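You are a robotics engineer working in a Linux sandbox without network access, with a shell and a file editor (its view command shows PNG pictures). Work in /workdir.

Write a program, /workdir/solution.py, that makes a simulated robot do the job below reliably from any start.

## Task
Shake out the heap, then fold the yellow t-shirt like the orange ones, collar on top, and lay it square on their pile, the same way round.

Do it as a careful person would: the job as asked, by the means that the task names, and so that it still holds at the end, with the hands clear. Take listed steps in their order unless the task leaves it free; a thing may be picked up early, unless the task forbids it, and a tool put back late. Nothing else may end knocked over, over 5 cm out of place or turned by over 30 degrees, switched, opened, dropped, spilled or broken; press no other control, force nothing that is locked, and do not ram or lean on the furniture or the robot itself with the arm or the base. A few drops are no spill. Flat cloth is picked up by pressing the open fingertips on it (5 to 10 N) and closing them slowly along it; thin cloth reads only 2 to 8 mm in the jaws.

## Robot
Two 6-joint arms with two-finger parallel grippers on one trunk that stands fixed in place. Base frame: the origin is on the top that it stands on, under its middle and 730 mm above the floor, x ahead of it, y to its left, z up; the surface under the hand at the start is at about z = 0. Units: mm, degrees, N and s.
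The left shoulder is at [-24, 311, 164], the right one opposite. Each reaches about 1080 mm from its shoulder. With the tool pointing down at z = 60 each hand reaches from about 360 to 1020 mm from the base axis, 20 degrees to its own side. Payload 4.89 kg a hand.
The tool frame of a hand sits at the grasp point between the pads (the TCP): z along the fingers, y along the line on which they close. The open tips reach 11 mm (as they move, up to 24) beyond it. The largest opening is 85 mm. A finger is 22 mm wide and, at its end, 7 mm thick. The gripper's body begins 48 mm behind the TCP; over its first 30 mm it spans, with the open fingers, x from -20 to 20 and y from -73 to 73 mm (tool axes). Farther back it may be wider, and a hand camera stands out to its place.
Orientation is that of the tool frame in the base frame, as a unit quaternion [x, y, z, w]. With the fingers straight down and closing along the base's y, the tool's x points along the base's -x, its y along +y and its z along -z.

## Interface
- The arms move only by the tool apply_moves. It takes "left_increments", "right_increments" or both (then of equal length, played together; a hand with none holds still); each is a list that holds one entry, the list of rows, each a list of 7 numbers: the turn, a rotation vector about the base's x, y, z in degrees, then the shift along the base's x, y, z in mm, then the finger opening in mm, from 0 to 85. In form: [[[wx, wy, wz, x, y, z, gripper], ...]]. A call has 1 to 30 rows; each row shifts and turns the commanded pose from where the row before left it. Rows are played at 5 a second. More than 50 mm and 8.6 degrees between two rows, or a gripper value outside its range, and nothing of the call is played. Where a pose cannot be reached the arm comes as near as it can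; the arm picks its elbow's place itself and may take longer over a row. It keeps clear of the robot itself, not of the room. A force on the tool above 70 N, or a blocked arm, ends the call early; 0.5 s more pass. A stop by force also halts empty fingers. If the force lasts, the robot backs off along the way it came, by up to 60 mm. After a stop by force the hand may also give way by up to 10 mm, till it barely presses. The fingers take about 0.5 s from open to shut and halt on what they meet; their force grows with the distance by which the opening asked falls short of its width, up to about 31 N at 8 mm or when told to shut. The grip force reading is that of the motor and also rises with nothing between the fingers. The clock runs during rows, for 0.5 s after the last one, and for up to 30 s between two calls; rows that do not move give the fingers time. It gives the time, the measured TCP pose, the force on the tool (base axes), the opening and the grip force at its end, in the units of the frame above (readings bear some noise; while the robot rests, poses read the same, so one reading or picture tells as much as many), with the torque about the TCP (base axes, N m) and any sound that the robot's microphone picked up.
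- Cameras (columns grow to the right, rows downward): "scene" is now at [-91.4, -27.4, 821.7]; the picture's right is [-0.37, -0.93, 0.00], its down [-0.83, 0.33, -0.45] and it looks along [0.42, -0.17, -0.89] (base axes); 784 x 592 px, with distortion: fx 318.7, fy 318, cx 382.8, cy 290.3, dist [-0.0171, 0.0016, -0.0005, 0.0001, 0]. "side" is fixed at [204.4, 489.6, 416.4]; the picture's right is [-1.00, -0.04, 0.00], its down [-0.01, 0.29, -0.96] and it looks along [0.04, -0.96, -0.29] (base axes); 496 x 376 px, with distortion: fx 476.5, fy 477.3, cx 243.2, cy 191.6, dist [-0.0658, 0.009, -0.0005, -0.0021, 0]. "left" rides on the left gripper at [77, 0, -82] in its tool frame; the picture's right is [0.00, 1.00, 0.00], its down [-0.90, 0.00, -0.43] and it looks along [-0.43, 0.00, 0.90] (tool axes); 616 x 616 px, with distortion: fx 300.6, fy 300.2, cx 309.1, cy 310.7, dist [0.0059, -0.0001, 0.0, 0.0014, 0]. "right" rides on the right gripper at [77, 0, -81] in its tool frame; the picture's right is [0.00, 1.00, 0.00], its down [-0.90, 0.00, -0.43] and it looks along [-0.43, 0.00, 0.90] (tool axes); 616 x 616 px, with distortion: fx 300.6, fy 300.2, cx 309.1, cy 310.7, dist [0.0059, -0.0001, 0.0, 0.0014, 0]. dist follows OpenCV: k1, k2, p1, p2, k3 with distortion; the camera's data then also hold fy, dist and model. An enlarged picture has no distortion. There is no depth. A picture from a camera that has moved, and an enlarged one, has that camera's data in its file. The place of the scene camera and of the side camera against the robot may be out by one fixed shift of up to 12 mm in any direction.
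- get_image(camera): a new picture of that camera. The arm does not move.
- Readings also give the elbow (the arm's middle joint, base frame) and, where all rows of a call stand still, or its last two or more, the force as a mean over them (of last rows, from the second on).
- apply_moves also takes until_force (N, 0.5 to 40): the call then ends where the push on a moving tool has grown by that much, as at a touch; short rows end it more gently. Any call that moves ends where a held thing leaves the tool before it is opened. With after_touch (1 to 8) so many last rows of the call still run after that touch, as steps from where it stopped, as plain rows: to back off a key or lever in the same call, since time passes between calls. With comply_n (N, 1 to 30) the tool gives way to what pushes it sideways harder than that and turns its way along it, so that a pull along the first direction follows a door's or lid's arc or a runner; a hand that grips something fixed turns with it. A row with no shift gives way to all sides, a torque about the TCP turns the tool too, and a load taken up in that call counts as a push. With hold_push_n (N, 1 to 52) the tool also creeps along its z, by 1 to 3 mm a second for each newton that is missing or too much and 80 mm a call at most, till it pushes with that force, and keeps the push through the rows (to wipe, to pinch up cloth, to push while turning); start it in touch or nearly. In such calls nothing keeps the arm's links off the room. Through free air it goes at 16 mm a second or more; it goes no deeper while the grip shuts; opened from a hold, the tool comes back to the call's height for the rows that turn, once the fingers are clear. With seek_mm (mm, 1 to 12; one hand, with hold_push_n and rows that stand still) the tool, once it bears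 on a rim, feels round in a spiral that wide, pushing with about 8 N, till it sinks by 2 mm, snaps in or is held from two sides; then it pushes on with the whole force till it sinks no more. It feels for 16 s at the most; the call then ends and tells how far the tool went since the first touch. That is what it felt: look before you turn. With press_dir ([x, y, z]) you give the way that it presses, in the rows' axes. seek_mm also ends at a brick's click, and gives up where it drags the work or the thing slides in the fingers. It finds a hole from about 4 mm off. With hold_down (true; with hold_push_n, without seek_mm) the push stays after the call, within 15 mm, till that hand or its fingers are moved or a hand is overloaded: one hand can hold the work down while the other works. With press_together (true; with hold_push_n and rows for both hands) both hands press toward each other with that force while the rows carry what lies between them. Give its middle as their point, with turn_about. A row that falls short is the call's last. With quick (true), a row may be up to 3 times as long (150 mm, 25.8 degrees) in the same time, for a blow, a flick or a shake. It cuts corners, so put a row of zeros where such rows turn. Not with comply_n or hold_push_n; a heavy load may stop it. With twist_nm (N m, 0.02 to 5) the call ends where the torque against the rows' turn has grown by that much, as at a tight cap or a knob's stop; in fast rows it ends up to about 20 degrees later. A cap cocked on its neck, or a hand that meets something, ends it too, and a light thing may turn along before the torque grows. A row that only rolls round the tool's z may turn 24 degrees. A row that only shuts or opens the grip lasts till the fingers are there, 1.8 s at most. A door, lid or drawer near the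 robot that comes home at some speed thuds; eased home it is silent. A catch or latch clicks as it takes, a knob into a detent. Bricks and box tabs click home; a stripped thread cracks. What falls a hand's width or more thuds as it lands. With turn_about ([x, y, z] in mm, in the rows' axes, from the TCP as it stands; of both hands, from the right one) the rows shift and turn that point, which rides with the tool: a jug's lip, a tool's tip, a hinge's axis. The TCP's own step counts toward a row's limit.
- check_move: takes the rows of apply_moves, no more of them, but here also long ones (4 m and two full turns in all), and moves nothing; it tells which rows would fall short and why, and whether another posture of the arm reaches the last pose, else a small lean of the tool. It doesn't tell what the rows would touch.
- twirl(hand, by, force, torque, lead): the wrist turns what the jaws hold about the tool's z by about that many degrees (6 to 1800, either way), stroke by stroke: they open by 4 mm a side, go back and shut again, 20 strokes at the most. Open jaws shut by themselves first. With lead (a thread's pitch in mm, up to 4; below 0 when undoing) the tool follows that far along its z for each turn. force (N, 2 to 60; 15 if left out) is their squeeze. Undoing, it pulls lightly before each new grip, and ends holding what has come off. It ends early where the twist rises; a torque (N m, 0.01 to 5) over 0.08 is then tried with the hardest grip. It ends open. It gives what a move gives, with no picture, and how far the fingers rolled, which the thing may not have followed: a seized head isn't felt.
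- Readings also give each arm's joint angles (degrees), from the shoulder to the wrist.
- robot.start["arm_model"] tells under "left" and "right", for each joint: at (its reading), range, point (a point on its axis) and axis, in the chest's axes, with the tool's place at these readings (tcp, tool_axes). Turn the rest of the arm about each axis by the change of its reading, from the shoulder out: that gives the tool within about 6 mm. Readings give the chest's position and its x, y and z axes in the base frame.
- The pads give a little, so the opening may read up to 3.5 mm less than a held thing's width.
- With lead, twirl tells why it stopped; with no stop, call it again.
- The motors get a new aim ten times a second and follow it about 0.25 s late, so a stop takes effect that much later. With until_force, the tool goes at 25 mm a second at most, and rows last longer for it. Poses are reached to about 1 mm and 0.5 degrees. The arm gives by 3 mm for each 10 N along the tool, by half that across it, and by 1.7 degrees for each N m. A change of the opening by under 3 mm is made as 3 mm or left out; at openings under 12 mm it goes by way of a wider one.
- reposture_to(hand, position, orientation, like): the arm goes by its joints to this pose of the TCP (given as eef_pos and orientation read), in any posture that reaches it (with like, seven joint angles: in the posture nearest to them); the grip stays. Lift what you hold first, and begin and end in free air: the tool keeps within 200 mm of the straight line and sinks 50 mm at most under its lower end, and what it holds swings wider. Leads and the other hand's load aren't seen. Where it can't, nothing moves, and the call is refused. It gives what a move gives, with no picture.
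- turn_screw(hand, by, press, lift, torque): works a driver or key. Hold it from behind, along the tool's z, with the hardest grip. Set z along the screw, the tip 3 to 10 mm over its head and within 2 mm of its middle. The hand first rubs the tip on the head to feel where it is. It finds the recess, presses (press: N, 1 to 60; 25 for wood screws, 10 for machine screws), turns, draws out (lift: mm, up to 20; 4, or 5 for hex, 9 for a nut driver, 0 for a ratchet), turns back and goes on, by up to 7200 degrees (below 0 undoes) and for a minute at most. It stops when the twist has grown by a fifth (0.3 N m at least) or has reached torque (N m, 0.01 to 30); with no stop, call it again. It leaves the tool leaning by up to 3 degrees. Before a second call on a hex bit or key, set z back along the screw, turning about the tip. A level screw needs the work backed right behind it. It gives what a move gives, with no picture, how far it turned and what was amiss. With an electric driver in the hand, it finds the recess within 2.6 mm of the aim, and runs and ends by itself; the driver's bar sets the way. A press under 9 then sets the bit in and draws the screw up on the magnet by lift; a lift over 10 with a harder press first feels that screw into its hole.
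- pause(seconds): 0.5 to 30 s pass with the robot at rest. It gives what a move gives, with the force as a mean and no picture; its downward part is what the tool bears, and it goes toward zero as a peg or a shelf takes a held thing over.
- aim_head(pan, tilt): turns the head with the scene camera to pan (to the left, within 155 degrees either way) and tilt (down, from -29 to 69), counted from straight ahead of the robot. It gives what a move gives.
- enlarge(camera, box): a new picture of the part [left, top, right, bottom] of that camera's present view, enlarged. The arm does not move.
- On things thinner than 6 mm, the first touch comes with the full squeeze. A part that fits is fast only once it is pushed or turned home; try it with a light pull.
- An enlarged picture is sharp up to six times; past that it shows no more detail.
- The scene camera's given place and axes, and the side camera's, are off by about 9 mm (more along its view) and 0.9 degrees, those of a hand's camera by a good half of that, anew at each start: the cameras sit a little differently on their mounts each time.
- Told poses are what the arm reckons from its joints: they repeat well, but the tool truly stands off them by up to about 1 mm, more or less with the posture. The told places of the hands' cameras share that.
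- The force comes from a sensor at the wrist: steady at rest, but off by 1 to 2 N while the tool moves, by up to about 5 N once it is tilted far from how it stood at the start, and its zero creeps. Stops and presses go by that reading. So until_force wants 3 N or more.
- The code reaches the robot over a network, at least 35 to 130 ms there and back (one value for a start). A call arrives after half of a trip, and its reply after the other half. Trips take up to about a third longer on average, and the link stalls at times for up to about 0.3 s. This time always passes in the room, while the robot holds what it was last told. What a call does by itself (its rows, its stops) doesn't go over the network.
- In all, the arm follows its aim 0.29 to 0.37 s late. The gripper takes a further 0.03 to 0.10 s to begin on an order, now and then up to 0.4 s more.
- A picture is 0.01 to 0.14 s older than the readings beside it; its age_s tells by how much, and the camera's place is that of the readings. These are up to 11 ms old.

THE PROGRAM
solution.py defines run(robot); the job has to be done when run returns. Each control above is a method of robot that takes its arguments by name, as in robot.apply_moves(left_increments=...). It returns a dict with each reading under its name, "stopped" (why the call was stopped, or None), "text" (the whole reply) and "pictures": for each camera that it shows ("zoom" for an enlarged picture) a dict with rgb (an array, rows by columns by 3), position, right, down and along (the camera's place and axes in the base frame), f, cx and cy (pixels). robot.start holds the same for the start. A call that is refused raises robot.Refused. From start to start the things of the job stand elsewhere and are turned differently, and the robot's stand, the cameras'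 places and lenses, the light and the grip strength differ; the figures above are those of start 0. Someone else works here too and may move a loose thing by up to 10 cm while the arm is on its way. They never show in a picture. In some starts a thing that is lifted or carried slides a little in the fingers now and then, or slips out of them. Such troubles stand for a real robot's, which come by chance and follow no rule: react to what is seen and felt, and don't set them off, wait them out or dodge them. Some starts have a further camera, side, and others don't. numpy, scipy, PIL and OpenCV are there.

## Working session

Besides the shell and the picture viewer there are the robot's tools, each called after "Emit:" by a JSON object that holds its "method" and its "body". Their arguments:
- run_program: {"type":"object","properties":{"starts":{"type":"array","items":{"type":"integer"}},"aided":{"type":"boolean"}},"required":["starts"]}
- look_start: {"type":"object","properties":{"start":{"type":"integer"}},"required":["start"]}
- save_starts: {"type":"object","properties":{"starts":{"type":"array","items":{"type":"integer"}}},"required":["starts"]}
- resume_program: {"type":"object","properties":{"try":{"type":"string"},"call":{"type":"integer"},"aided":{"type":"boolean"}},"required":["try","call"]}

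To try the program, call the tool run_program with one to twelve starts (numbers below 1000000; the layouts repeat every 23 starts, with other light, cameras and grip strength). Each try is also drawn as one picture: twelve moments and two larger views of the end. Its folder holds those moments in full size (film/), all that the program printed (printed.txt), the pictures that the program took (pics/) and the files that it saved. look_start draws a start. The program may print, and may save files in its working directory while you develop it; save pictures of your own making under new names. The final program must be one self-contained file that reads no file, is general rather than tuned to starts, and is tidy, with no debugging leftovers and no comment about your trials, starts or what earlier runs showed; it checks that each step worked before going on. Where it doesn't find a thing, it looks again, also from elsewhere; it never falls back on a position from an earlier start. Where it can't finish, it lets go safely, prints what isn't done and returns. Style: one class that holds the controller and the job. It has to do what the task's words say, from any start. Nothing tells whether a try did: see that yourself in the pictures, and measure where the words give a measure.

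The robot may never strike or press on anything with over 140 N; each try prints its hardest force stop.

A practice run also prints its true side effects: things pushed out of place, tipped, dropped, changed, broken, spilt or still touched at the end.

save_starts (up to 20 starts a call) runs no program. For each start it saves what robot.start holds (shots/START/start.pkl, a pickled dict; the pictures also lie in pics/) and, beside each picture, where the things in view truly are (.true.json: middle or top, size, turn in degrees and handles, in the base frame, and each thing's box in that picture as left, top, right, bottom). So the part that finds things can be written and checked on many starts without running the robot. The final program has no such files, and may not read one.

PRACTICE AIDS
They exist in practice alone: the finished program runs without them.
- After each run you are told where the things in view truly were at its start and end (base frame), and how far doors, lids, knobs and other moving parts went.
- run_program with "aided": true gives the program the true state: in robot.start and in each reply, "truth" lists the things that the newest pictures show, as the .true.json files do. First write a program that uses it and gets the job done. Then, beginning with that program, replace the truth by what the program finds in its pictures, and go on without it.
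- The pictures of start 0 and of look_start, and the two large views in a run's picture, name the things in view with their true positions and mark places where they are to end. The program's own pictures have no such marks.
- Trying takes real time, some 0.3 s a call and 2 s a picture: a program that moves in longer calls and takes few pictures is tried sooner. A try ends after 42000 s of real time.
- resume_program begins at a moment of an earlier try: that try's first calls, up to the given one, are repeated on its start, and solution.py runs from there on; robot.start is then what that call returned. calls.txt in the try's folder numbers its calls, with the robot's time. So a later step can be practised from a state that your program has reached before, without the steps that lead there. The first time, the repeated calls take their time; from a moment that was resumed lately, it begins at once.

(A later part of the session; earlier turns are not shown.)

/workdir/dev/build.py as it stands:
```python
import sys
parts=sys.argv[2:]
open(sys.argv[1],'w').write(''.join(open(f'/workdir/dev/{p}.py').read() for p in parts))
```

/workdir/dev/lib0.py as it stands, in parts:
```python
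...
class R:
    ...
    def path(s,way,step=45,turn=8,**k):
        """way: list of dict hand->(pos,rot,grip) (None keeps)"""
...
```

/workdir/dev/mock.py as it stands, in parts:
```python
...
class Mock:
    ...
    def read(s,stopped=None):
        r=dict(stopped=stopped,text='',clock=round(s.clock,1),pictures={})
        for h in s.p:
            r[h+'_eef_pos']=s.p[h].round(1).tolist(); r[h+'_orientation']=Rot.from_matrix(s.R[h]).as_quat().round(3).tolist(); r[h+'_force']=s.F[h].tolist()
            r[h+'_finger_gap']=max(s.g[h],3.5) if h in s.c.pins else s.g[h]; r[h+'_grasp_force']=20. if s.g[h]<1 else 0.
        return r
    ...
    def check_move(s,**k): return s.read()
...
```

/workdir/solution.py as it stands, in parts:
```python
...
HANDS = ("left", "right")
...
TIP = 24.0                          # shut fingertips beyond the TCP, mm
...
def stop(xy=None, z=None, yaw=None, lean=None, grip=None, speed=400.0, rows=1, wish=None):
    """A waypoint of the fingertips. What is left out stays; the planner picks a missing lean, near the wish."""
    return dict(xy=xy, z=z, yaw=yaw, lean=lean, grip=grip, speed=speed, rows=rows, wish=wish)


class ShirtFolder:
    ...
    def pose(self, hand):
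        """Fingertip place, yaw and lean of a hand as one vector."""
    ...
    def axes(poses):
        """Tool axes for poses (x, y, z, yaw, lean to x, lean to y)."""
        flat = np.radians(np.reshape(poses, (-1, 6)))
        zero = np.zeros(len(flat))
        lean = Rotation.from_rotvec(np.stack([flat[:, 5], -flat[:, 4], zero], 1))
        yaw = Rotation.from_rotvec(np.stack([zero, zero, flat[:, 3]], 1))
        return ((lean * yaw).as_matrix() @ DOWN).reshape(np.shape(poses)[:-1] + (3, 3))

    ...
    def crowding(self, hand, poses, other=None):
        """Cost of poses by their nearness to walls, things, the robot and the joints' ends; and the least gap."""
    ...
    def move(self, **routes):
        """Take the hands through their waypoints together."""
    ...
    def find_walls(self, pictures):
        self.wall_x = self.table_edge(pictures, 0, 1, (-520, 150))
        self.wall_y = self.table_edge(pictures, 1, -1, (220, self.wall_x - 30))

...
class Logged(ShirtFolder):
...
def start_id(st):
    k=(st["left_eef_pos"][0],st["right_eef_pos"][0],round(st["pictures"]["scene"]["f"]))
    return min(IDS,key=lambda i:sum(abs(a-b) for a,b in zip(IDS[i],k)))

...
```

View /workdir/tmp/m1.png

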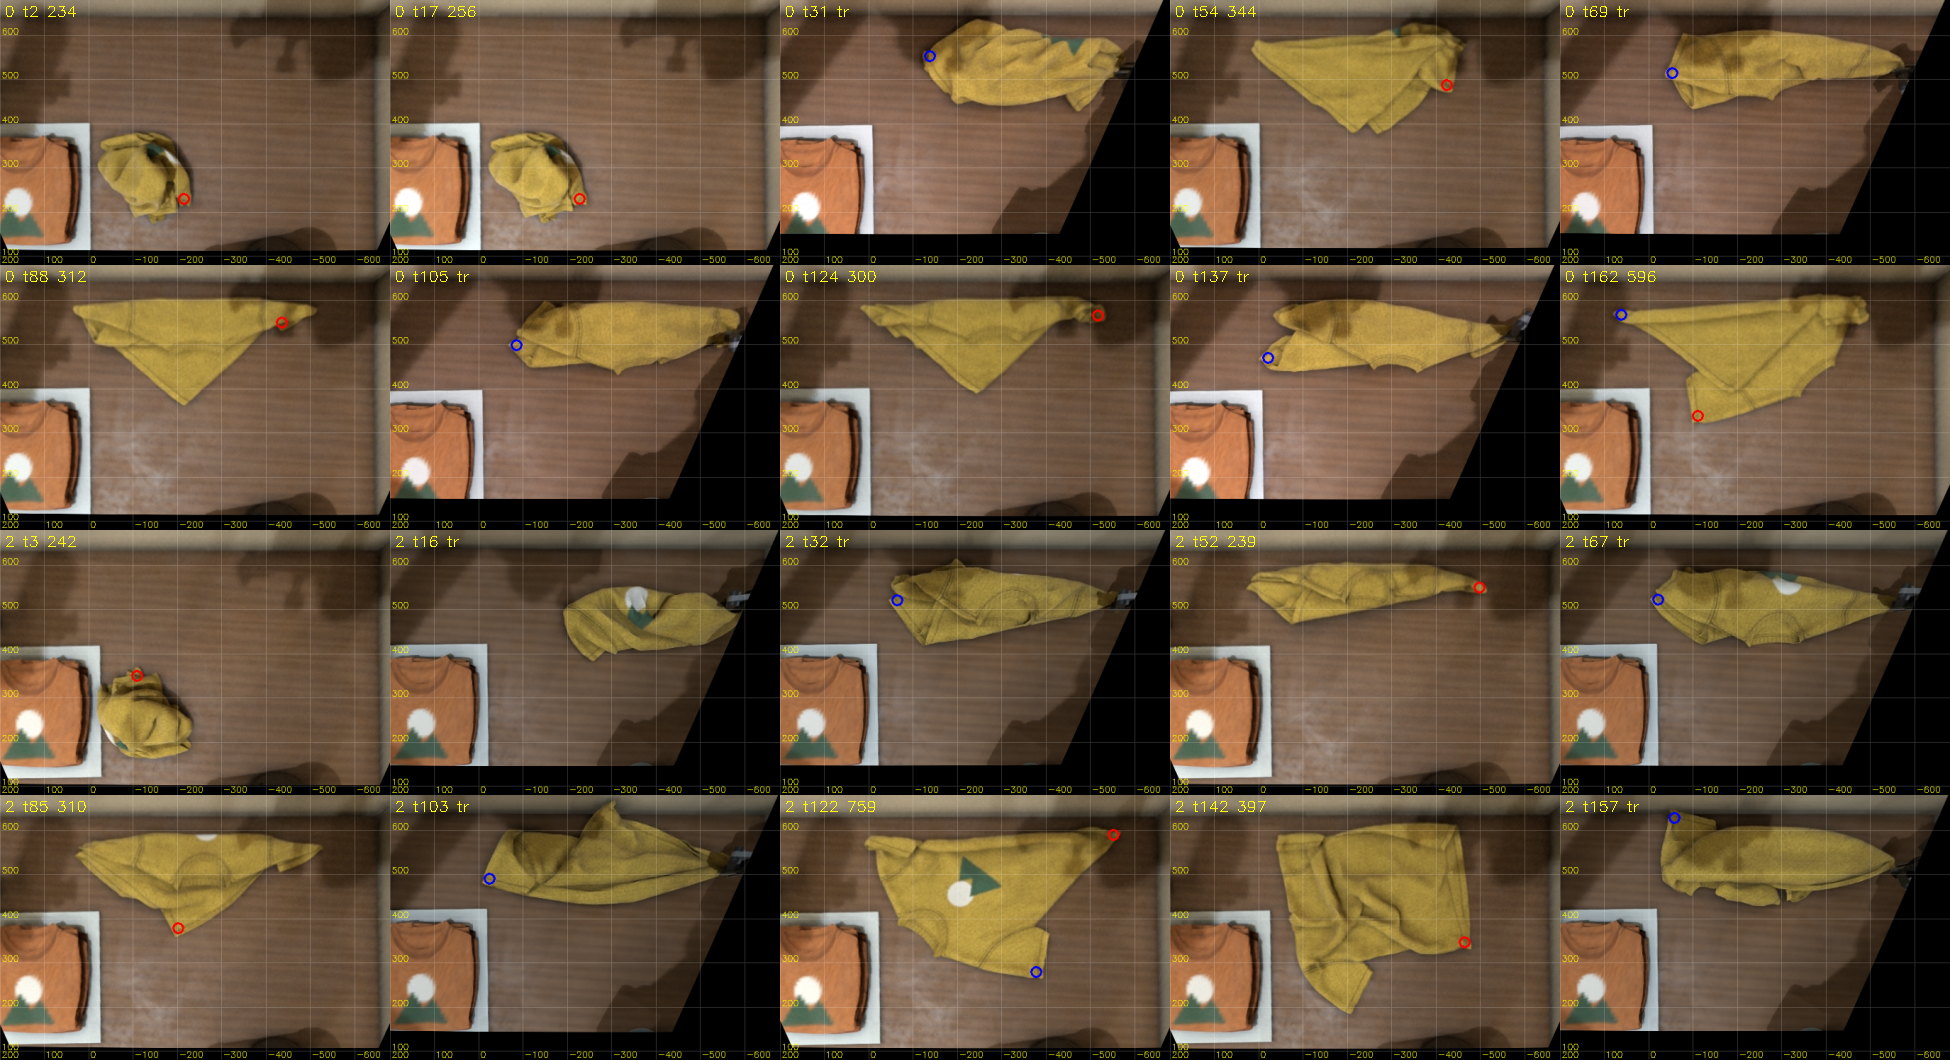

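```bash
cd /workdir && python3 tmp/looks.py 008 LT 3 5 && cp tmp/m1.png tmp/m2.png && python3 tmp/looks.py 008 LT 6 9
```

```text
(no output)
```

View /workdir/tmp/m2.png

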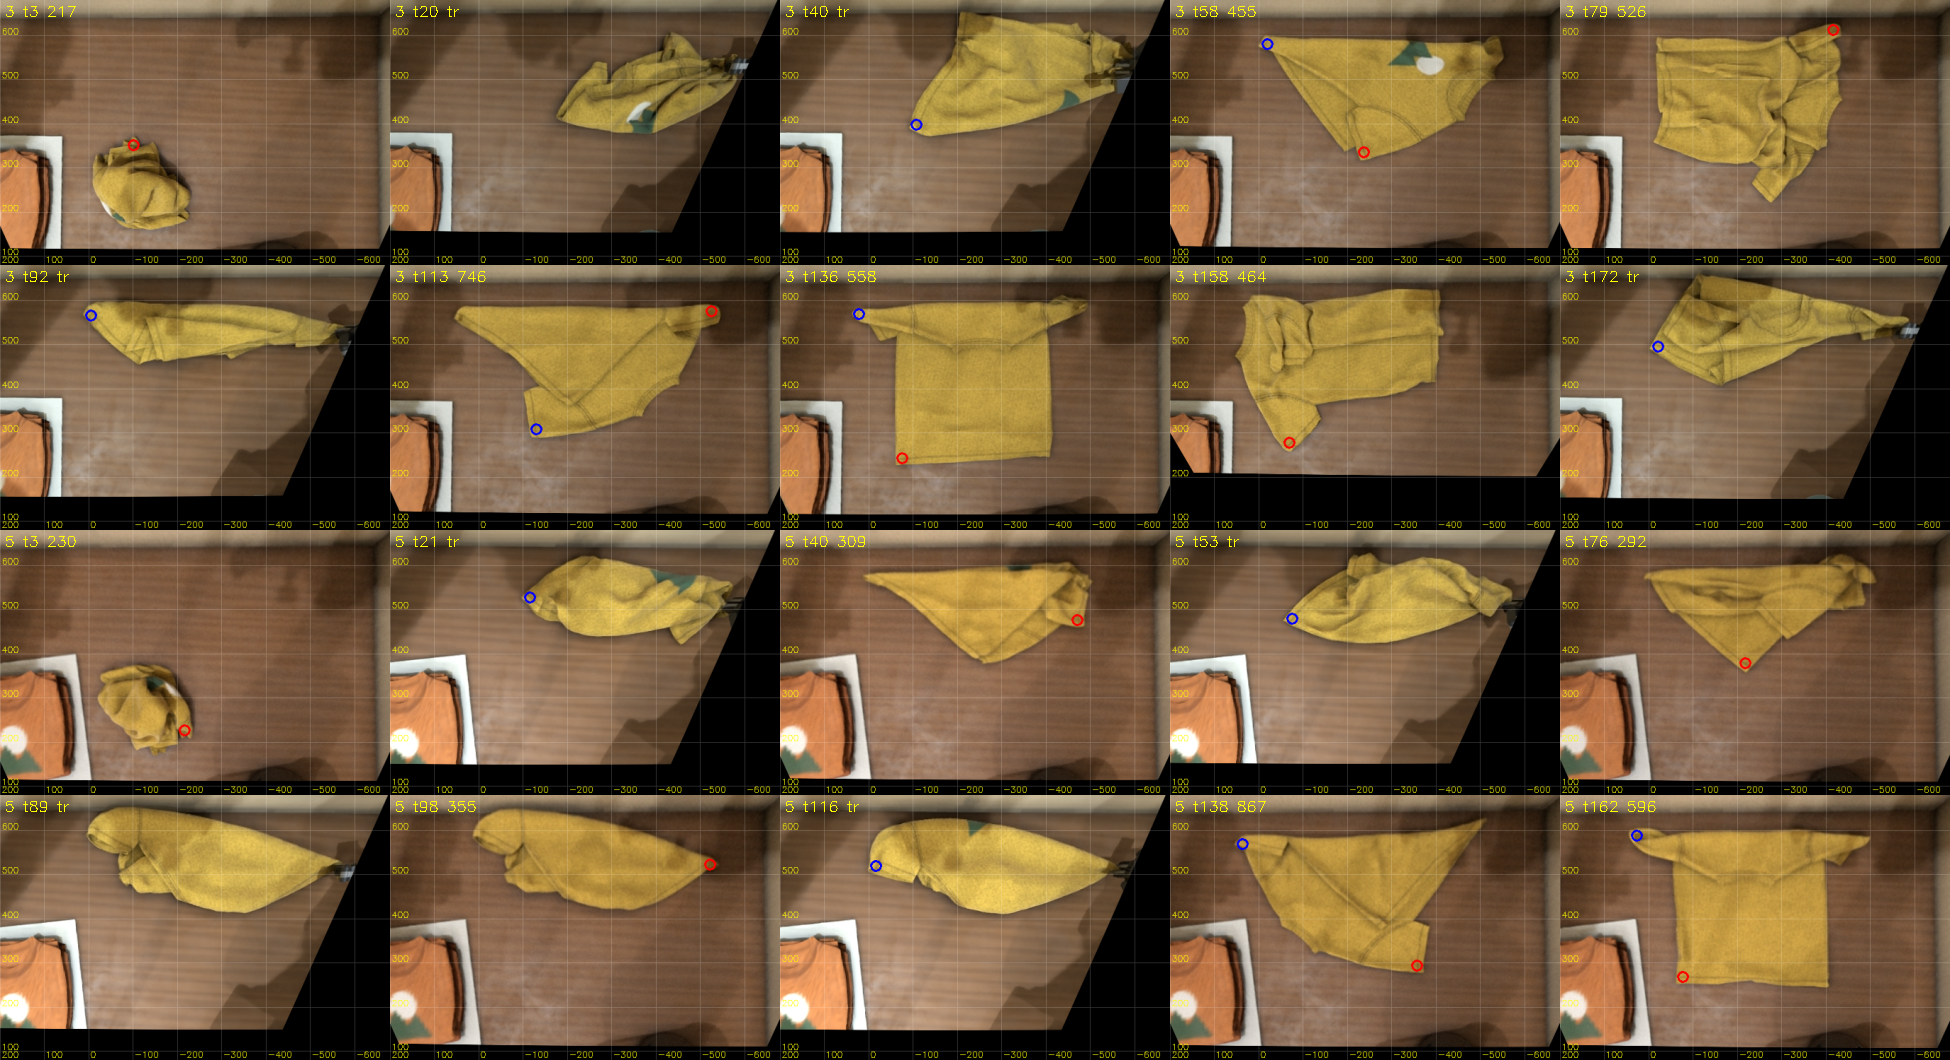

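View /workdir/tmp/m1.png

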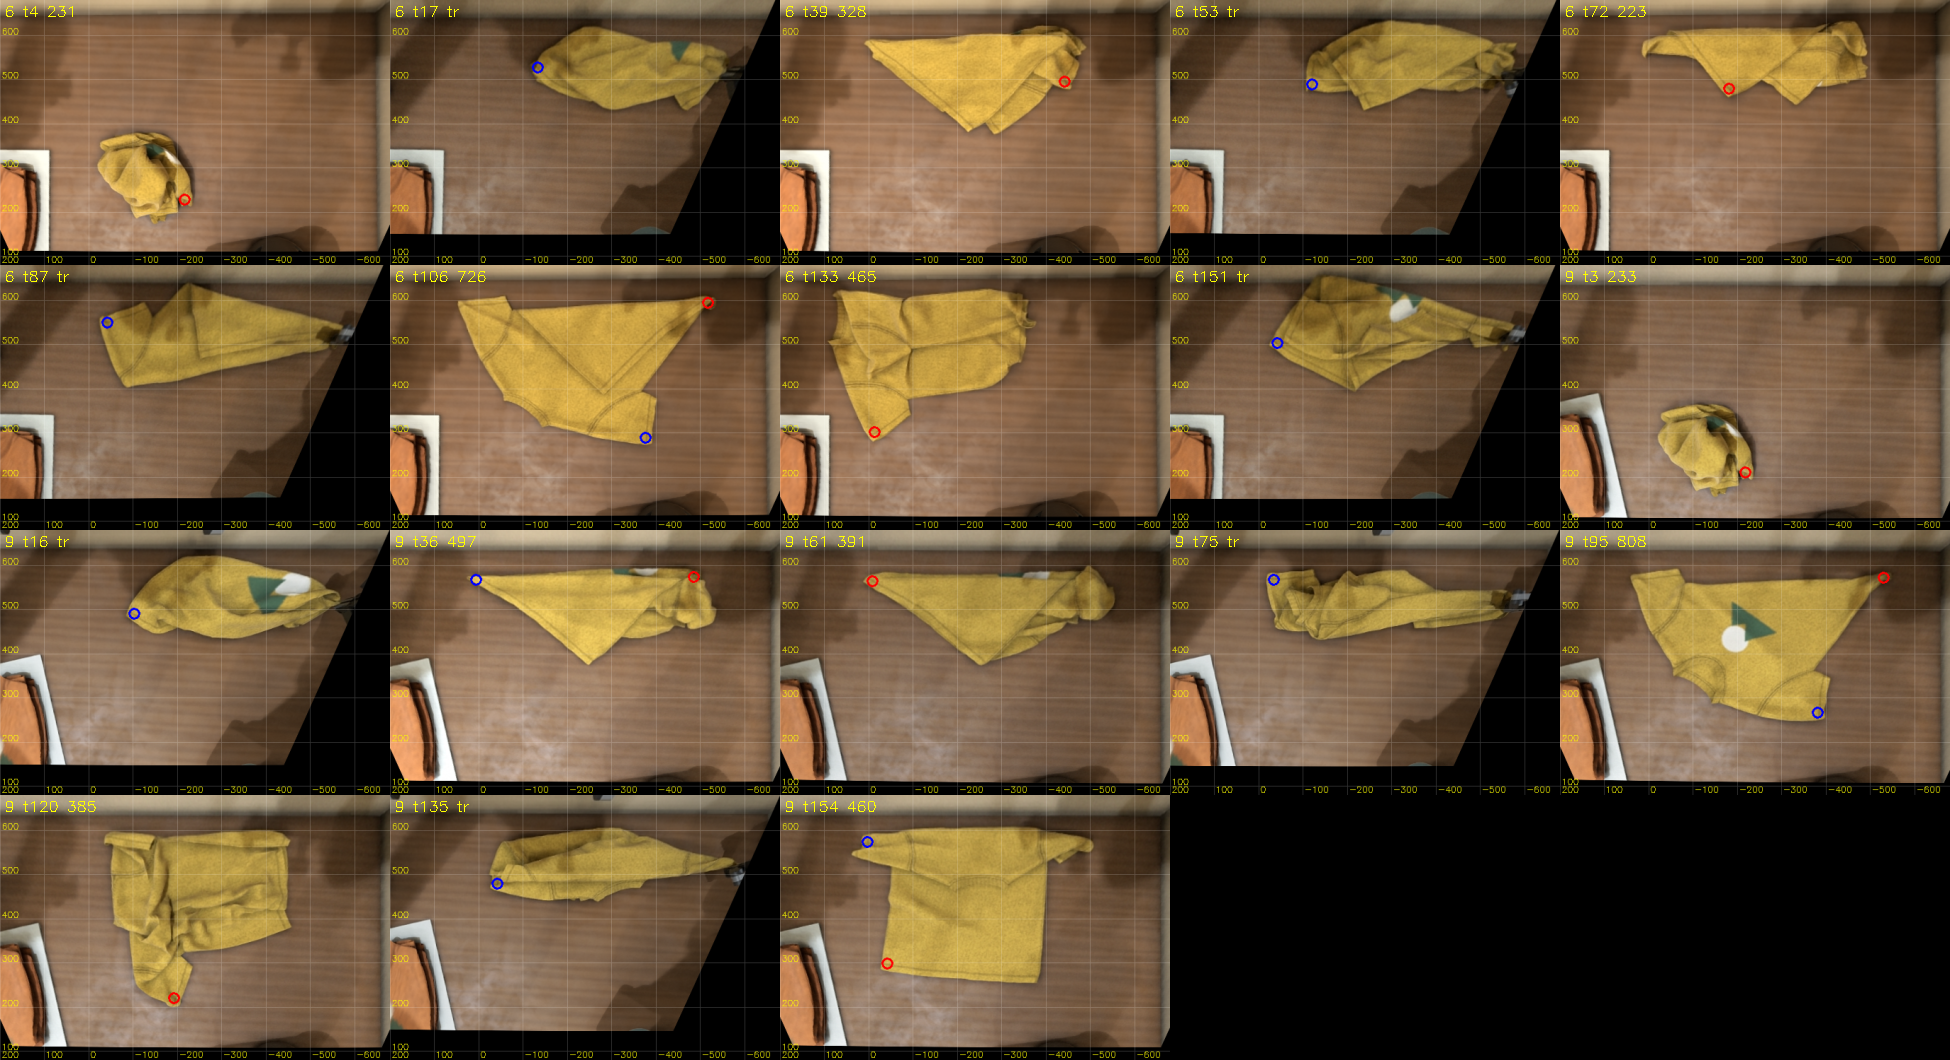

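```bash
cd /workdir && python3 tmp/looks.py 008 LT 22 8 && cp tmp/m1.png tmp/m2.png && python3 tmp/looks.py 008 L 7 12 13 19
```

```text
(no output)
```

View /workdir/tmp/m2.png

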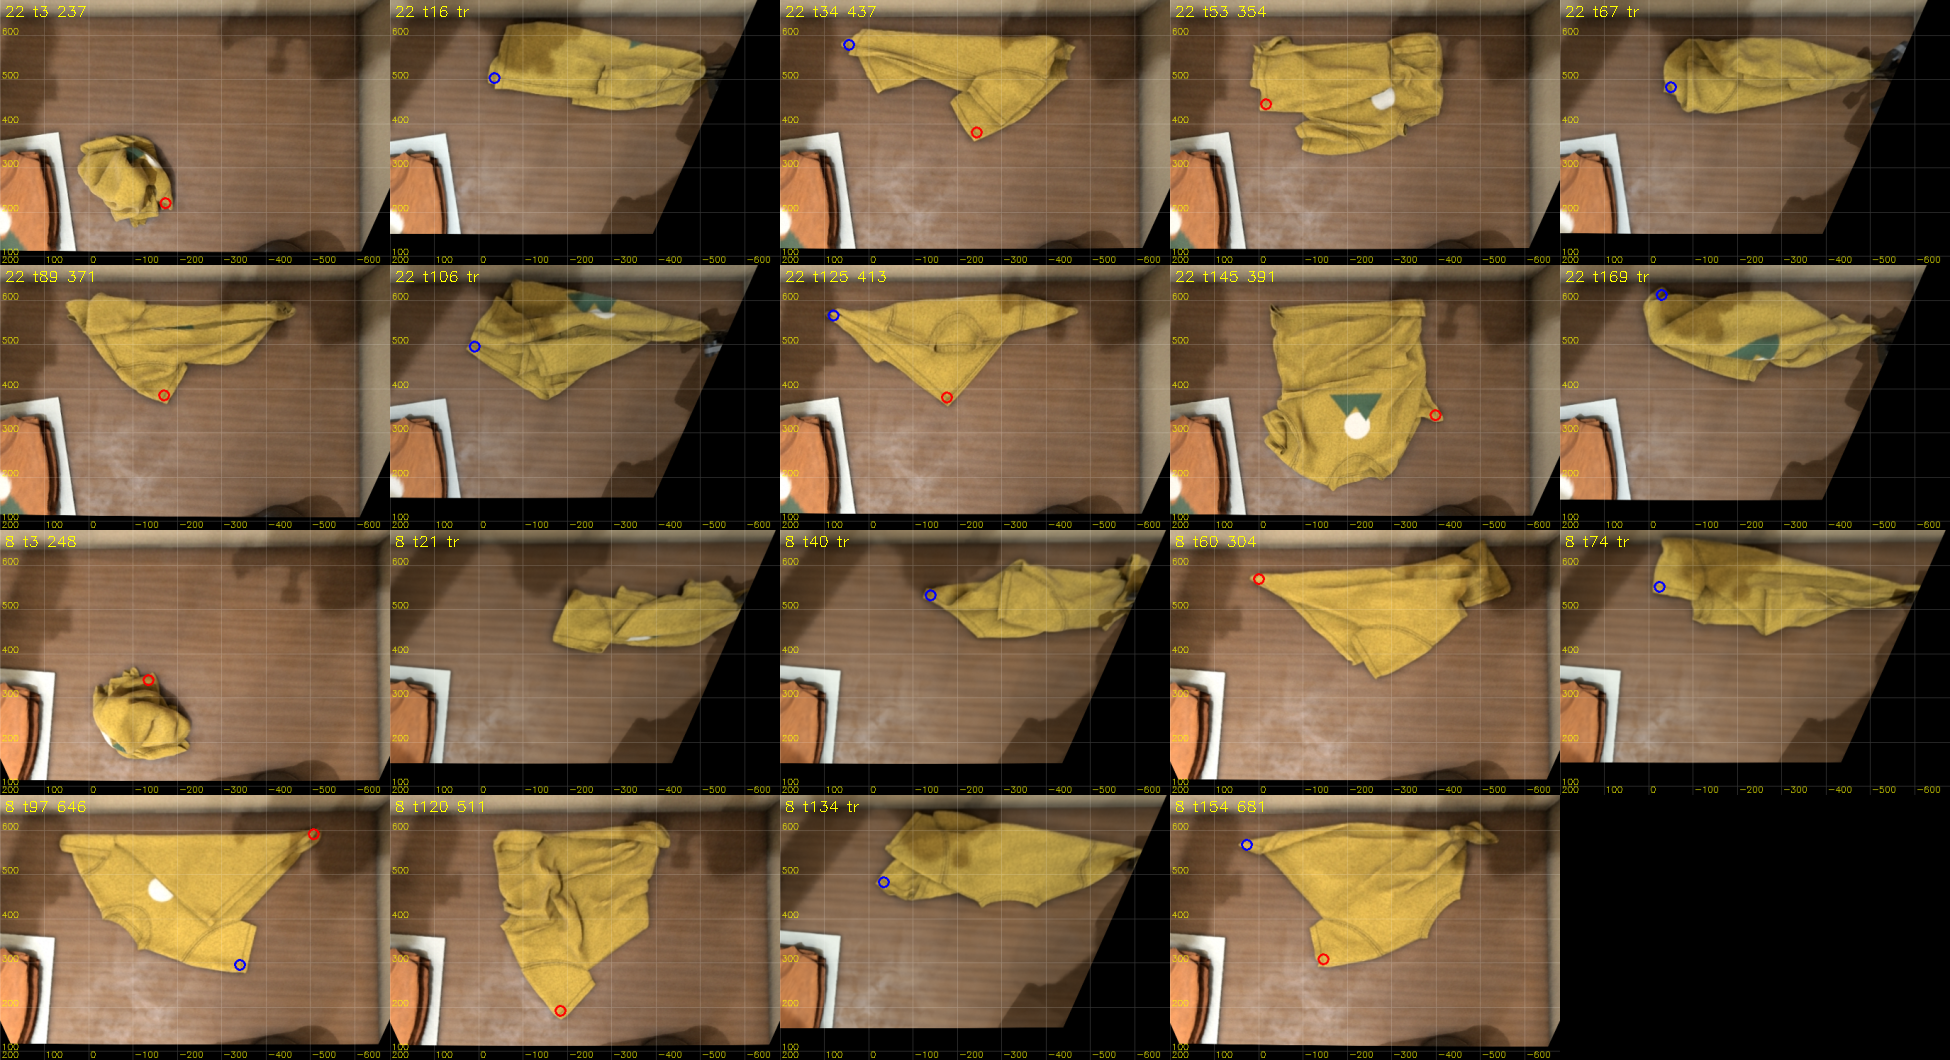

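View /workdir/tmp/m1.png

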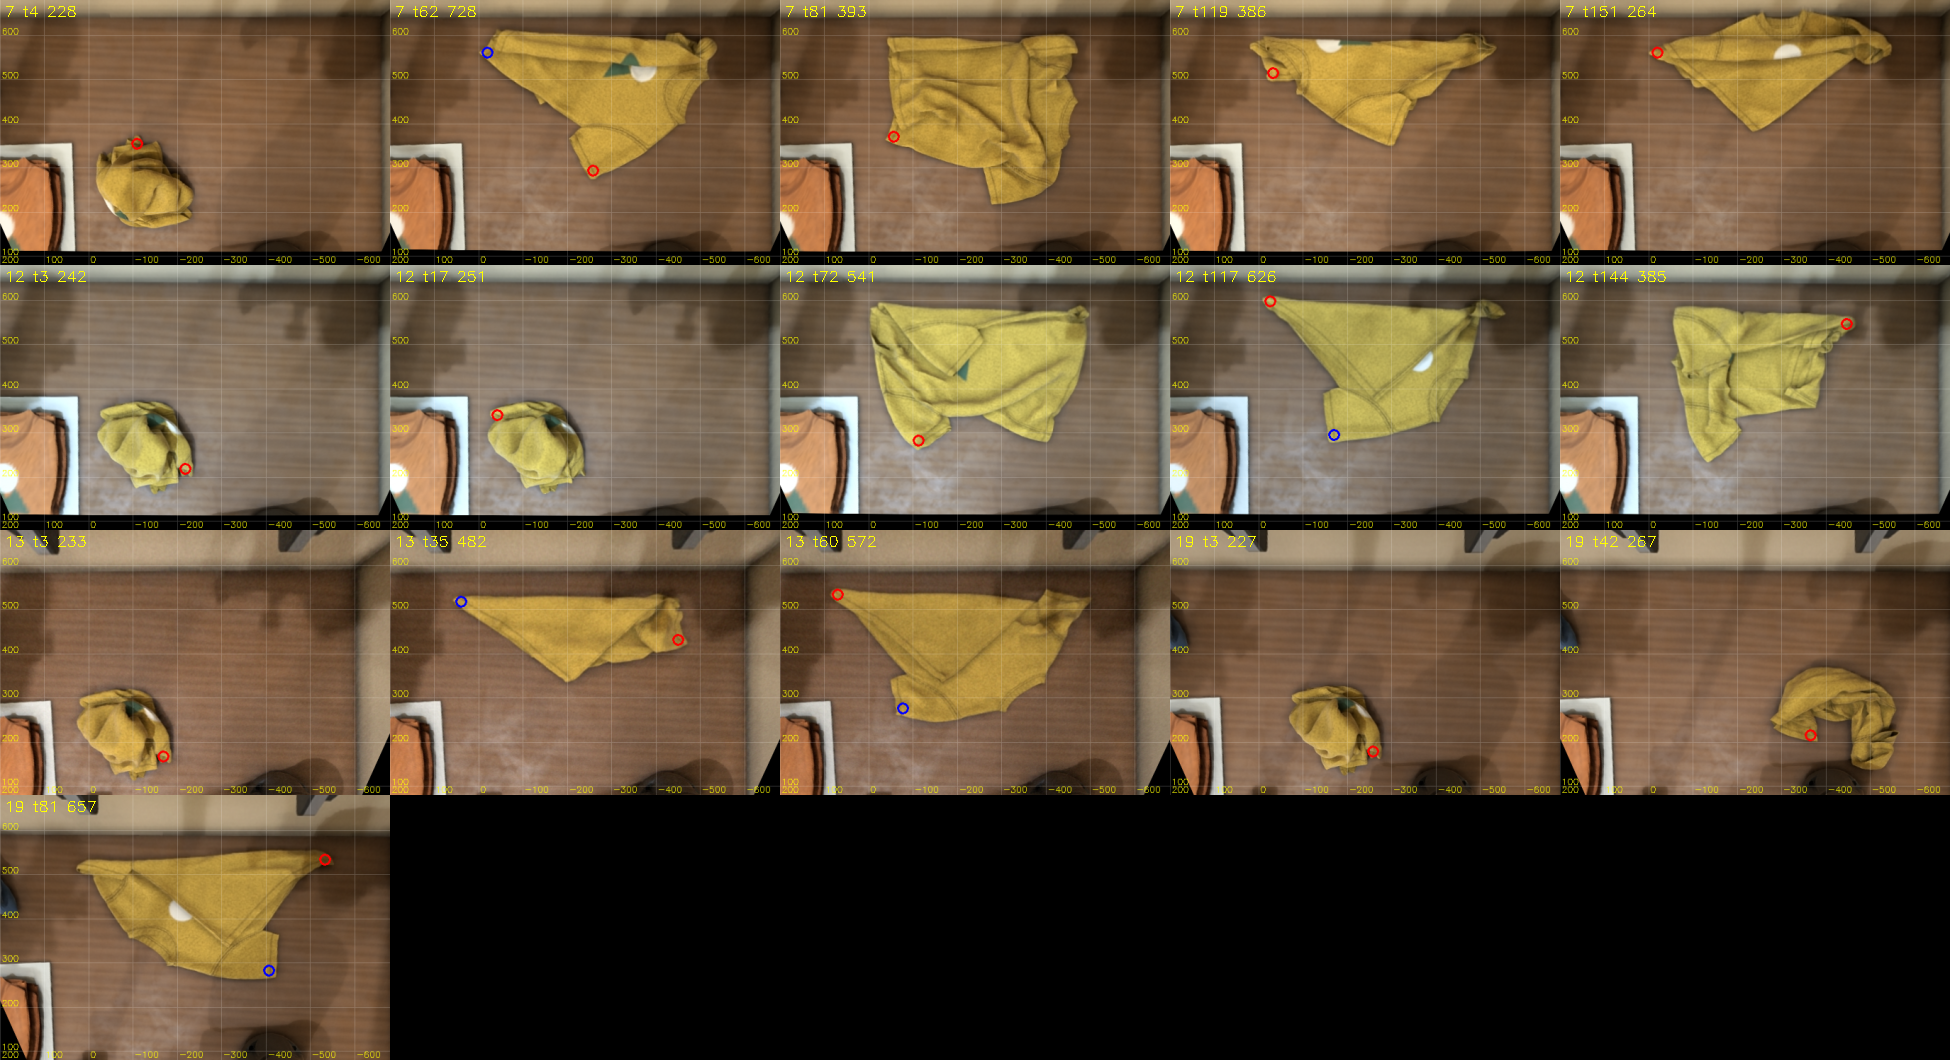

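```bash
cd /workdir
for k in 13 19; do grep -B7 -A4 -m1 "out of reach" runs/008_start$k/log.txt | cut -c1-420 | sed 's/left joints allow[^]]*\]//; s/right joints allow[^]]*\]//'; echo; done; grep -A9 "== lay_by_side" runs/008_start19/log.txt | cut -c1-400| sed 's/left joints allow[^]]*\]//; s/right joints allow[^]]*\]//'
python3 - <<'EOF'
import re,glob
out=[]
for d in sorted(glob.glob('/workdir/runs/008_*')):
    L=open(d+'/log.txt').read().split('\n'); t0=0
    for i,l in enumerate(L):
        m=re.match(r'#(\d+) t=([\d.]+)',l)
        if m:
            t=float(m.group(2))
            if 'hold_push' in l: out.append((round(t-t0,1),[float(x.split()[-1]) for x in L[i+1:i+3] if x.startswith('      ') and 'gap' in x]))
            t0=t
print(sorted(out))
EOF
```

```text
#33 t=80.5 real=293 apply_moves [30] {}   | 
      left [388, 5, 14, -93, 40, 0] F [0.6, -2.6, -0.1] gap 2.8
      right [488, -364, 14, -66, 40, -8] F [-0.6, 0.4, -0.3] gap 2.8
#34 t=None real=4 get_image [] {'camera': 'left'}  
#35 t=None real=4 get_image [] {'camera': 'right'}  
#36 t=None real=4 get_image [] {'camera': 'scene'}  
#37 t=None real=4 get_image [] {'camera': 'side'}  
#38 t=82.3 real=48 apply_moves [8] {}  right hand out of reach, approached as far as the arm can: row 2 (row 2: the arm would meet the robot's body; short by 13.0 mm and 0.0 degrees) |  | 
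      left [365, 5, 48, -93, 40, 0] F [-0.3, -0.4, -0.9] gap 34.0
      right [473, -360, 37, -66, 40, -8] F [-0.7, -0.8, -0.3] gap 34.0
TROUBLE a move ended early: out of reach
== set_down 82.3

#12 t=36.0 real=149 apply_moves [20] {'until_force': 3.5} STOP stopped in row 13 (right hand): the force on the tool changed by as much as was asked; the commanded pose now lies on the row's line, as far along as the tool got  |  | stopped in row 13 (right hand): the force on the tool changed 
      left [344, -22, 418, -70, 0, 0] F [-0.5, -1.7, 0.5] gap 4.4
      right [344, -520, 419, 53, 10, 0] F [0.6, 1.5, -0.8] gap 3.1
#13 t=None real=7 get_image [] {'camera': 'scene'}  
#14 t=None real=5 get_image [] {'camera': 'side'}  
span 486.17
== lay_flat 36.0
#15 t=38.6 real=122 apply_moves [18] {}  left hand out of reach, approached as far as the arm can: row 8 (row 8: the arm would meet the other arm; short by 22.0 mm and 3.0 degrees) | right hand out of reach, approached as far as the arm can: row 8 (row 8: the arm would meet the other arm; short by 11.0 mm and 1.0 degrees) |  | right joints allow a turn about
      left [203, -37, 420, -70, 1, -54] F [2.9, -3.9, -3.5] gap 4.8
      right [191, -523, 421, 53, -7, 0] F [1.3, 3.4, -0.8] gap 3.1
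TROUBLE a move ended early: out of reach
== set_down 38.6

== lay_by_side 91.7
#38 t=98.9 real=225 apply_moves [30] {}   | 
      left [420, -19, 50, -34, 38, 0] F [-0.2, 0.3, 1.1] gap 3.1
      right [498, -351, 25, -96, 38, 0] F [1.0, 0.7, 0.4] gap 2.3
#39 t=99.8 real=47 apply_moves [1] {}   | 
      left [389, -20, 15, -34, 40, 0] F [0.4, 0.1, 2.2] gap 3.1
      right [492, -351, 14, -96, 40, 0] F [0.8, 0.1, 0.1] gap 2.3
#40 t=None real=7 get_image [] {'camera': 'left'}  
#41 t=None real=7 get_image [] {'camera': 'right'}  
#42 t=None real=8 get_image [] {'camera': 'scene'}  
[(2.0, [32.5]), (3.1, [2.9]), (3.1, [2.9]), (3.1, [4.7]), (3.3, [2.1]), (3.3, [2.2]), (3.3, [2.7]), (3.3, [2.7]), (3.3, [2.9]), (3.3, [3.0]), (3.3, [3.1]), (3.3, [3.1, 2.3]), (3.3, [4.3]), (3.3, [4.4]), (3.3, [4.5]), (3.4, [2.4]), (3.4, [4.1]), (3.5, [3.2]), (3.5, [3.2]), (3.5, [3.3]), (3.5, [3.6]), (3.5, [3.7]), (3.5, [4.0]), (3.6, [2.8]), (3.7, [2.7, 3.6]), (3.7, [3.3, 3.3]), (3.7, [3.6]), (3.7, [3.6, 3.6]), (3.8, [2.3]), (3.8, [2.4]), (3.8, [2.7]), (3.8, [3.1, 3.1]), (3.8, [3.5]), (3.8, [3.5]), (3.8, [3.9]), (3.9, [2.3]), (3.9, [3.0]), (3.9, [3.0, 3.3]), (3.9, [3.1]), (3.9, [3.1]), (3.9, [3.3]), (3.9, [3.3]), (3.9, [3.3, 2.7]), (3.9, [3.6]), (3.9, [3.6]), (3.9, [4.1]), (3.9, [4.3]), (3.9, [4.3]), (3.9, [4.5]), (3.9, [6.8]), (4.0, [2.0]), (4.0, [2.9]), (4.0, [3.1]), (4.0, [3.3]), (4.0, [3.6]), (4.0, [5.3]), (4.1, [3.2]), (4.1, [3.2, 2.5]), (4.2, [3.5, 2.9]), (4.3, [2.8]), (4.3, [3.2, 3.2]), (4.6, [3.3]), (5.3, [3.9, 3.6]), (5.5, [3.3]), (7.8, [7.2]), (7.9, [5.2]), (7.9, [6.8]), (7.9, [6.8]), (7.9, [6.8]), (7.9, [6.8]), (7.9, [8.7]), (8.0, [4.8]), (8.0, [5.6]), (8.0, [6.8]), (8.1, [3.9]), (8.1, [6.3]), (8.1, [6.7]), (8.1, [8.1]), (8.1, [8.2]), (8.2, [6.0]), (8.3, [3.6, 7.2]), (8.3, [4.8]), (8.3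, [5.6]), (8.3, [6.7]), (8.4, [2.4, 5.6]), (8.4, [2.7, 5.3]), (8.5, [2.3, 2.9]), (8.5, [2.8, 3.9]), (8.5, [2.9, 8.1]), (8.5, [3.9, 3.1]), (8.5, [4.0]), (8.5, [4.0, 5.6]), (8.5, [5.6]), (8.5, [5.9]), (8.5, [6.4]), (8.5, [6.5]), (8.5, [6.5]), (8.5, [7.6]), (8.5, [8.2]), (8.6, [5.6, 5.6]), (8.6, [6.1]), (8.6, [7.0]), (8.6, [7.3]), (9.0, [5.9]), (13.1, [3.0])]
```

```bash
cd /workdir && grep -B3 "#15 t=38.6" runs/008_start19/log.txt | cut -c1-120; grep -B3 "#38 t=82.3" runs/008_start13/log.txt | cut -c1-120; cat runs/008_start*/log.txt | grep tight | awk '{print $2,$4,$5,$6}' | sed 's/row.*//' | sort | uniq -c | sort -rn | head; cat > dev/e6.py <<'EOF'

def run(robot):
    import json
    f=Logged(robot); f.note=lambda *a:None
    f.find_walls([robot.start["pictures"][h] for h in HANDS])
    f.move(left=[stop((480,380),400,0,lean=(0,0))],right=[stop((480,-380),400,0,lean=(0,0))])
    f.wall_x,f.wall_y=np.inf,-np.inf
    rng=np.random.default_rng(start_id(robot.start)); home={h:f.pose(h) for h in HANDS}; out=[]
    def sample(h,both):
        s=1 if h=='left' else -1
        if both: return np.array([rng.uniform(120,600),rng.uniform(-450,300) if h=='left' else rng.uniform(-560,150),rng.uniform(5,520),rng.uniform(-130,130),*rng.normal(0,22,2)])
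        return np.array([rng.uniform(-60,600),s*rng.uniform(-500,600),rng.choice([rng.uniform(5,100),rng.uniform(5,580)]),rng.uniform(-130,130),*rng.normal(0,25,2)])
    while len(out)<230:
        hands=[HANDS,('left',),('right',),('right',)][len(out)%4]
        goal={h:sample(h,len(hands)==2) if h in hands else home[h] for h in HANDS}
        ts=np.linspace(0,1,21)[:,None]; path={h:home[h]+ts*(goal[h]-home[h]) for h in HANDS}
        g=np.min([f.crowding(h,path[h],path[HANDS[h=='left']])[1] for h in hands],0)
        if g[:12].min()<25 or not -70<g[-1]<12: continue
        inc={}
        for h in hands:
            A=f.axes(path[h]); tcp=path[h][:,:3]-TIP*A[:,:,2]
            inc[h+'_increments']=[np.column_stack([Rotation.from_matrix(A[1:]@np.swapaxes(A[:-1],1,2)).as_rotvec(degrees=True),np.diff(tcp,axis=0),np.full(20,40.)]).round(3).tolist()]
        try: r=robot.check_move(**inc); text=r.get('text')
        except robot.Refused as e: text='REFUSED '+str(e); r={}
        out.append(dict(hands=hands,home={h:home[h].tolist() for h in HANDS},goal={h:goal[h].tolist() for h in HANDS},text=text,keys=list(r)))
    json.dump(out,open('checks.json','w'))
EOF
python3 dev/build.py solution.py head ctl survey match job log ids e6
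```

```text
#14 t=None real=5 get_image [] {'camera': 'side'}  
span 486.17
== lay_flat 36.0
#15 t=38.6 real=122 apply_moves [18] {}  left hand out of reach, approached as far as the arm can: row 8 (row 8: the arm
#35 t=None real=4 get_image [] {'camera': 'right'}  
#36 t=None real=4 get_image [] {'camera': 'scene'}  
#37 t=None real=4 get_image [] {'camera': 'side'}  
#38 t=82.3 real=48 apply_moves [8] {}  right hand out of reach, approached as far as the arm can: row 2 (row 2: the arm 
     56 right joint 1 
```

Emit:
{"method": "run_program", "body": {"starts": [0,2,3,5]}}

```text
start 0: the program ran to its end; ended at 19 s after 231 calls; force stops 0; side effects: none; picture: runs/009_start0/film.png
truly, at the start (base frame, mm): yellow t-shirt middle [283.0, -137.0, 35.0], its own corners (two of the hem, then the upper outer ends) [[288.0, -56.0, 2.0], [306.0, -132.0, 1.0], [185.0, -153.0, 1.0], [356.0, -76.0, 3.0]], the middle of its top edge [230.0, -228.0, 2.0], 17% lying open; folded orange t-shirt middle [248.0, 127.0, 37.0], turned -88.0 degrees; folded orange t-shirt middle [246.0, 119.0, 16.0], turned -90.0 degrees; laundry board middle [247.0, 120.0, 3.0], turned -89.0 degrees
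truly, at the end (base frame, mm): yellow t-shirt middle [283.0, -137.0, 35.0], its own corners (two of the hem, then the upper outer ends) [[288.0, -56.0, 2.0], [306.0, -132.0, 1.0], [185.0, -153.0, 1.0], [356.0, -76.0, 3.0]], the middle of its top edge [230.0, -228.0, 2.0], 17% lying open; blue shorts middle [502.0, 333.0, 33.0], its own corners (two of the hem, then the upper outer ends) [[554.0, 324.0, 1.0], [549.0, 441.0, 1.0], [441.0, 456.0, 3.0], [414.0, 306.0, 3.0]], the middle of its top edge [485.0, 411.0, 1.0], 18% lying open

start 2: the program ran to its end; ended at 22 s after 231 calls; force stops 0; side effects: none; picture: runs/009_start2/film.png
truly, at the start (base frame, mm): yellow t-shirt middle [263.0, -119.0, 35.0], its own corners (two of the hem, then the upper outer ends) [[259.0, -200.0, 2.0], [240.0, -124.0, 1.0], [361.0, -102.0, 1.0], [190.0, -180.0, 3.0]], the middle of its top edge [316.0, -28.0, 1.0], 17% lying open; folded orange t-shirt middle [274.0, 109.0, 37.0], turned -88.0 degrees; folded orange t-shirt middle [272.0, 102.0, 16.0], turned -90.0 degrees; laundry board middle [273.0, 103.0, 3.0], turned -89.0 degrees; blue shorts middle [502.0, 333.0, 33.0], its own corners (two of the hem, then the upper outer ends) [[554.0, 324.0, 1.0], [549.0, 441.0, 1.0], [441.0, 456.0, 3.0], [414.0, 306.0, 3.0]], the middle of its top edge [485.0, 411.0, 1.0], 18% lying open
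truly, at the end (base frame, mm): yellow t-shirt middle [263.0, -119.0, 35.0], its own corners (two of the hem, then the upper outer ends) [[259.0, -200.0, 2.0], [240.0, -124.0, 1.0], [361.0, -102.0, 1.0], [190.0, -180.0, 3.0]], the middle of its top edge [316.0, -28.0, 1.0], 17% lying open; blue shorts middle [502.0, 333.0, 33.0], its own corners (two of the hem, then the upper outer ends) [[554.0, 324.0, 1.0], [549.0, 441.0, 1.0], [441.0, 456.0, 3.0], [414.0, 306.0, 3.0]], the middle of its top edge [485.0, 411.0, 1.0], 18% lying open

start 3: the program ran to its end; ended at 14 s after 231 calls; force stops 0; side effects: none; picture: runs/009_start3/film.png
truly, at the start (base frame, mm): yellow t-shirt middle [263.0, -119.0, 35.0], its own corners (two of the hem, then the upper outer ends) [[259.0, -200.0, 2.0], [240.0, -124.0, 1.0], [361.0, -102.0, 1.0], [190.0, -180.0, 3.0]], the middle of its top edge [316.0, -28.0, 2.0], 17% lying open; folded orange t-shirt middle [232.0, 190.0, 37.0], turned -90.0 degrees; folded orange t-shirt middle [230.0, 181.0, 16.0], turned -92.0 degrees; laundry board middle [231.0, 183.0, 3.0], turned -91.0 degrees
truly, at the end (base frame, mm): yellow t-shirt middle [263.0, -119.0, 35.0], its own corners (two of the hem, then the upper outer ends) [[259.0, -200.0, 2.0], [240.0, -124.0, 1.0], [361.0, -102.0, 1.0], [190.0, -180.0, 3.0]], the middle of its top edge [316.0, -28.0, 2.0], 17% lying open; blue shorts middle [502.0, 333.0, 33.0], its own corners (two of the hem, then the upper outer ends) [[554.0, 324.0, 1.0], [549.0, 441.0, 1.0], [441.0, 456.0, 3.0], [414.0, 306.0, 3.0]], the middle of its top edge [485.0, 411.0, 1.0], 18% lying open

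start 5: the program ran to its end; ended at 36 s after 231 calls; force stops 0; side effects: none; picture: runs/009_start5/film.png
truly, at the start (base frame, mm): yellow t-shirt middle [283.0, -137.0, 35.0], its own corners (two of the hem, then the upper outer ends) [[288.0, -56.0, 2.0], [306.0, -132.0, 1.0], [185.0, -153.0, 1.0], [356.0, -76.0, 3.0]], the middle of its top edge [230.0, -228.0, 2.0], 17% lying open; folded orange t-shirt middle [241.0, 142.0, 37.0], turned -82.0 degrees; folded orange t-shirt middle [243.0, 139.0, 16.0], turned -85.0 degrees; laundry board middle [241.0, 135.0, 3.0], turned -84.0 degrees; blue shorts middle [502.0, 333.0, 33.0], its own corners (two of the hem, then the upper outer ends) [[554.0, 324.0, 1.0], [549.0, 441.0, 1.0], [441.0, 456.0, 3.0], [414.0, 306.0, 3.0]], the middle of its top edge [485.0, 411.0, 1.0], 18% lying open
truly, at the end (base frame, mm): yellow t-shirt middle [283.0, -137.0, 35.0], its own corners (two of the hem, then the upper outer ends) [[288.0, -56.0, 2.0], [306.0, -132.0, 1.0], [185.0, -153.0, 1.0], [356.0, -76.0, 3.0]], the middle of its top edge [230.0, -228.0, 2.0], 17% lying open; blue shorts middle [502.0, 333.0, 33.0], its own corners (two of the hem, then the upper outer ends) [[554.0, 324.0, 1.0], [549.0, 441.0, 1.0], [441.0, 456.0, 3.0], [414.0, 306.0, 3.0]], the middle of its top edge [485.0, 411.0, 1.0], 18% lying open
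```

```bash
cd /workdir && cat > tmp/chk.py <<'EOF'
import json,re,sys,pickle,numpy as np,collections
sys.path.insert(0,'/workdir/tmp'); import sol as m
class R: pass
rows=[]
for s in (0,2,3,5):
    r=R(); r.start=pickle.load(open(f'/workdir/shots/{s}/start.pkl','rb')); f=m.Logged(r)
    for c in json.load(open(f'/workdir/runs/009_start{s}/checks.json')):
        ts=np.linspace(0,1,21)[:,None]; path={h:np.array(c['home'][h])+ts*(np.array(c['goal'][h])-c['home'][h]) for h in m.HANDS}
        rows.append((f,c,path))
if __name__=='__main__':
    print(rows[0][1]['keys'])
    for f,c,p in rows[:7]: print(c['hands'],c['text'][:420].replace('\n',' | '))
    print(collections.Counter(re.sub(r'[-\d.]+','N',x) for f,c,p in rows for x in re.findall(r'row \d+: ([^;()]*)',c['text'])).most_common(20))
EOF
python3 dev/build.py tmp/sol.py head ctl survey match job log ids e4; python3 tmp/chk.py
```

```text
['stopped', 'text', 'left hand would fall short', 'right hand would fall short', 'pictures']
['left', 'right'] left hand would fall short: row 14, 15 (row 14: the arm would meet the other arm; short by 27.0 mm and 5.0 degrees; another posture of the arm reaches the last pose) | right hand would fall short: row 14, 15 (row 14: the arm would meet the other arm; short by 9.0 mm and 3.0 degrees; another posture of the arm reaches the last pose)
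['left'] left hand would fall short: row 15, 16, 17, 18, 19, 20 (row 15: the arm would meet the other arm; short by 37.0 mm and 1.0 degrees; no clear posture reaches the last pose from here)
['right'] every row is in reach
['right'] right hand would fall short: row 20 (row 20: joint 3 at its end (1 is at the shoulder); short by 18.0 mm and 3.0 degrees; no clear posture reaches the last pose from here; it does with the tool turned by [26.0, -13.0, -6.0] degrees about the base axes)
['left', 'right'] left hand would fall short: row 20 (row 20: the arm would meet the other arm; short by 11.0 mm and 1.0 degrees; another posture of the arm reaches the last pose)
['left'] left hand would fall short: row 19 (row 19: the arm can't take that pose from this posture; short by 16.0 mm and 4.0 degrees; another posture of the arm reaches the last pose)
['right'] right hand would fall short: row 19, 20 (row 19: joint 3 at its end (1 is at the shoulder); short by 32.0 mm and 5.0 degrees; no clear posture reaches the last pose from here; it does with the tool turned by [30.0, 3.0, 4.0] degrees about the base axes)
[('the arm would meet the other arm', 471), ("the arm would meet the robot's body", 234), ('joint N at its end ', 116), ("the arm can't take that pose from this posture", 6)]
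```

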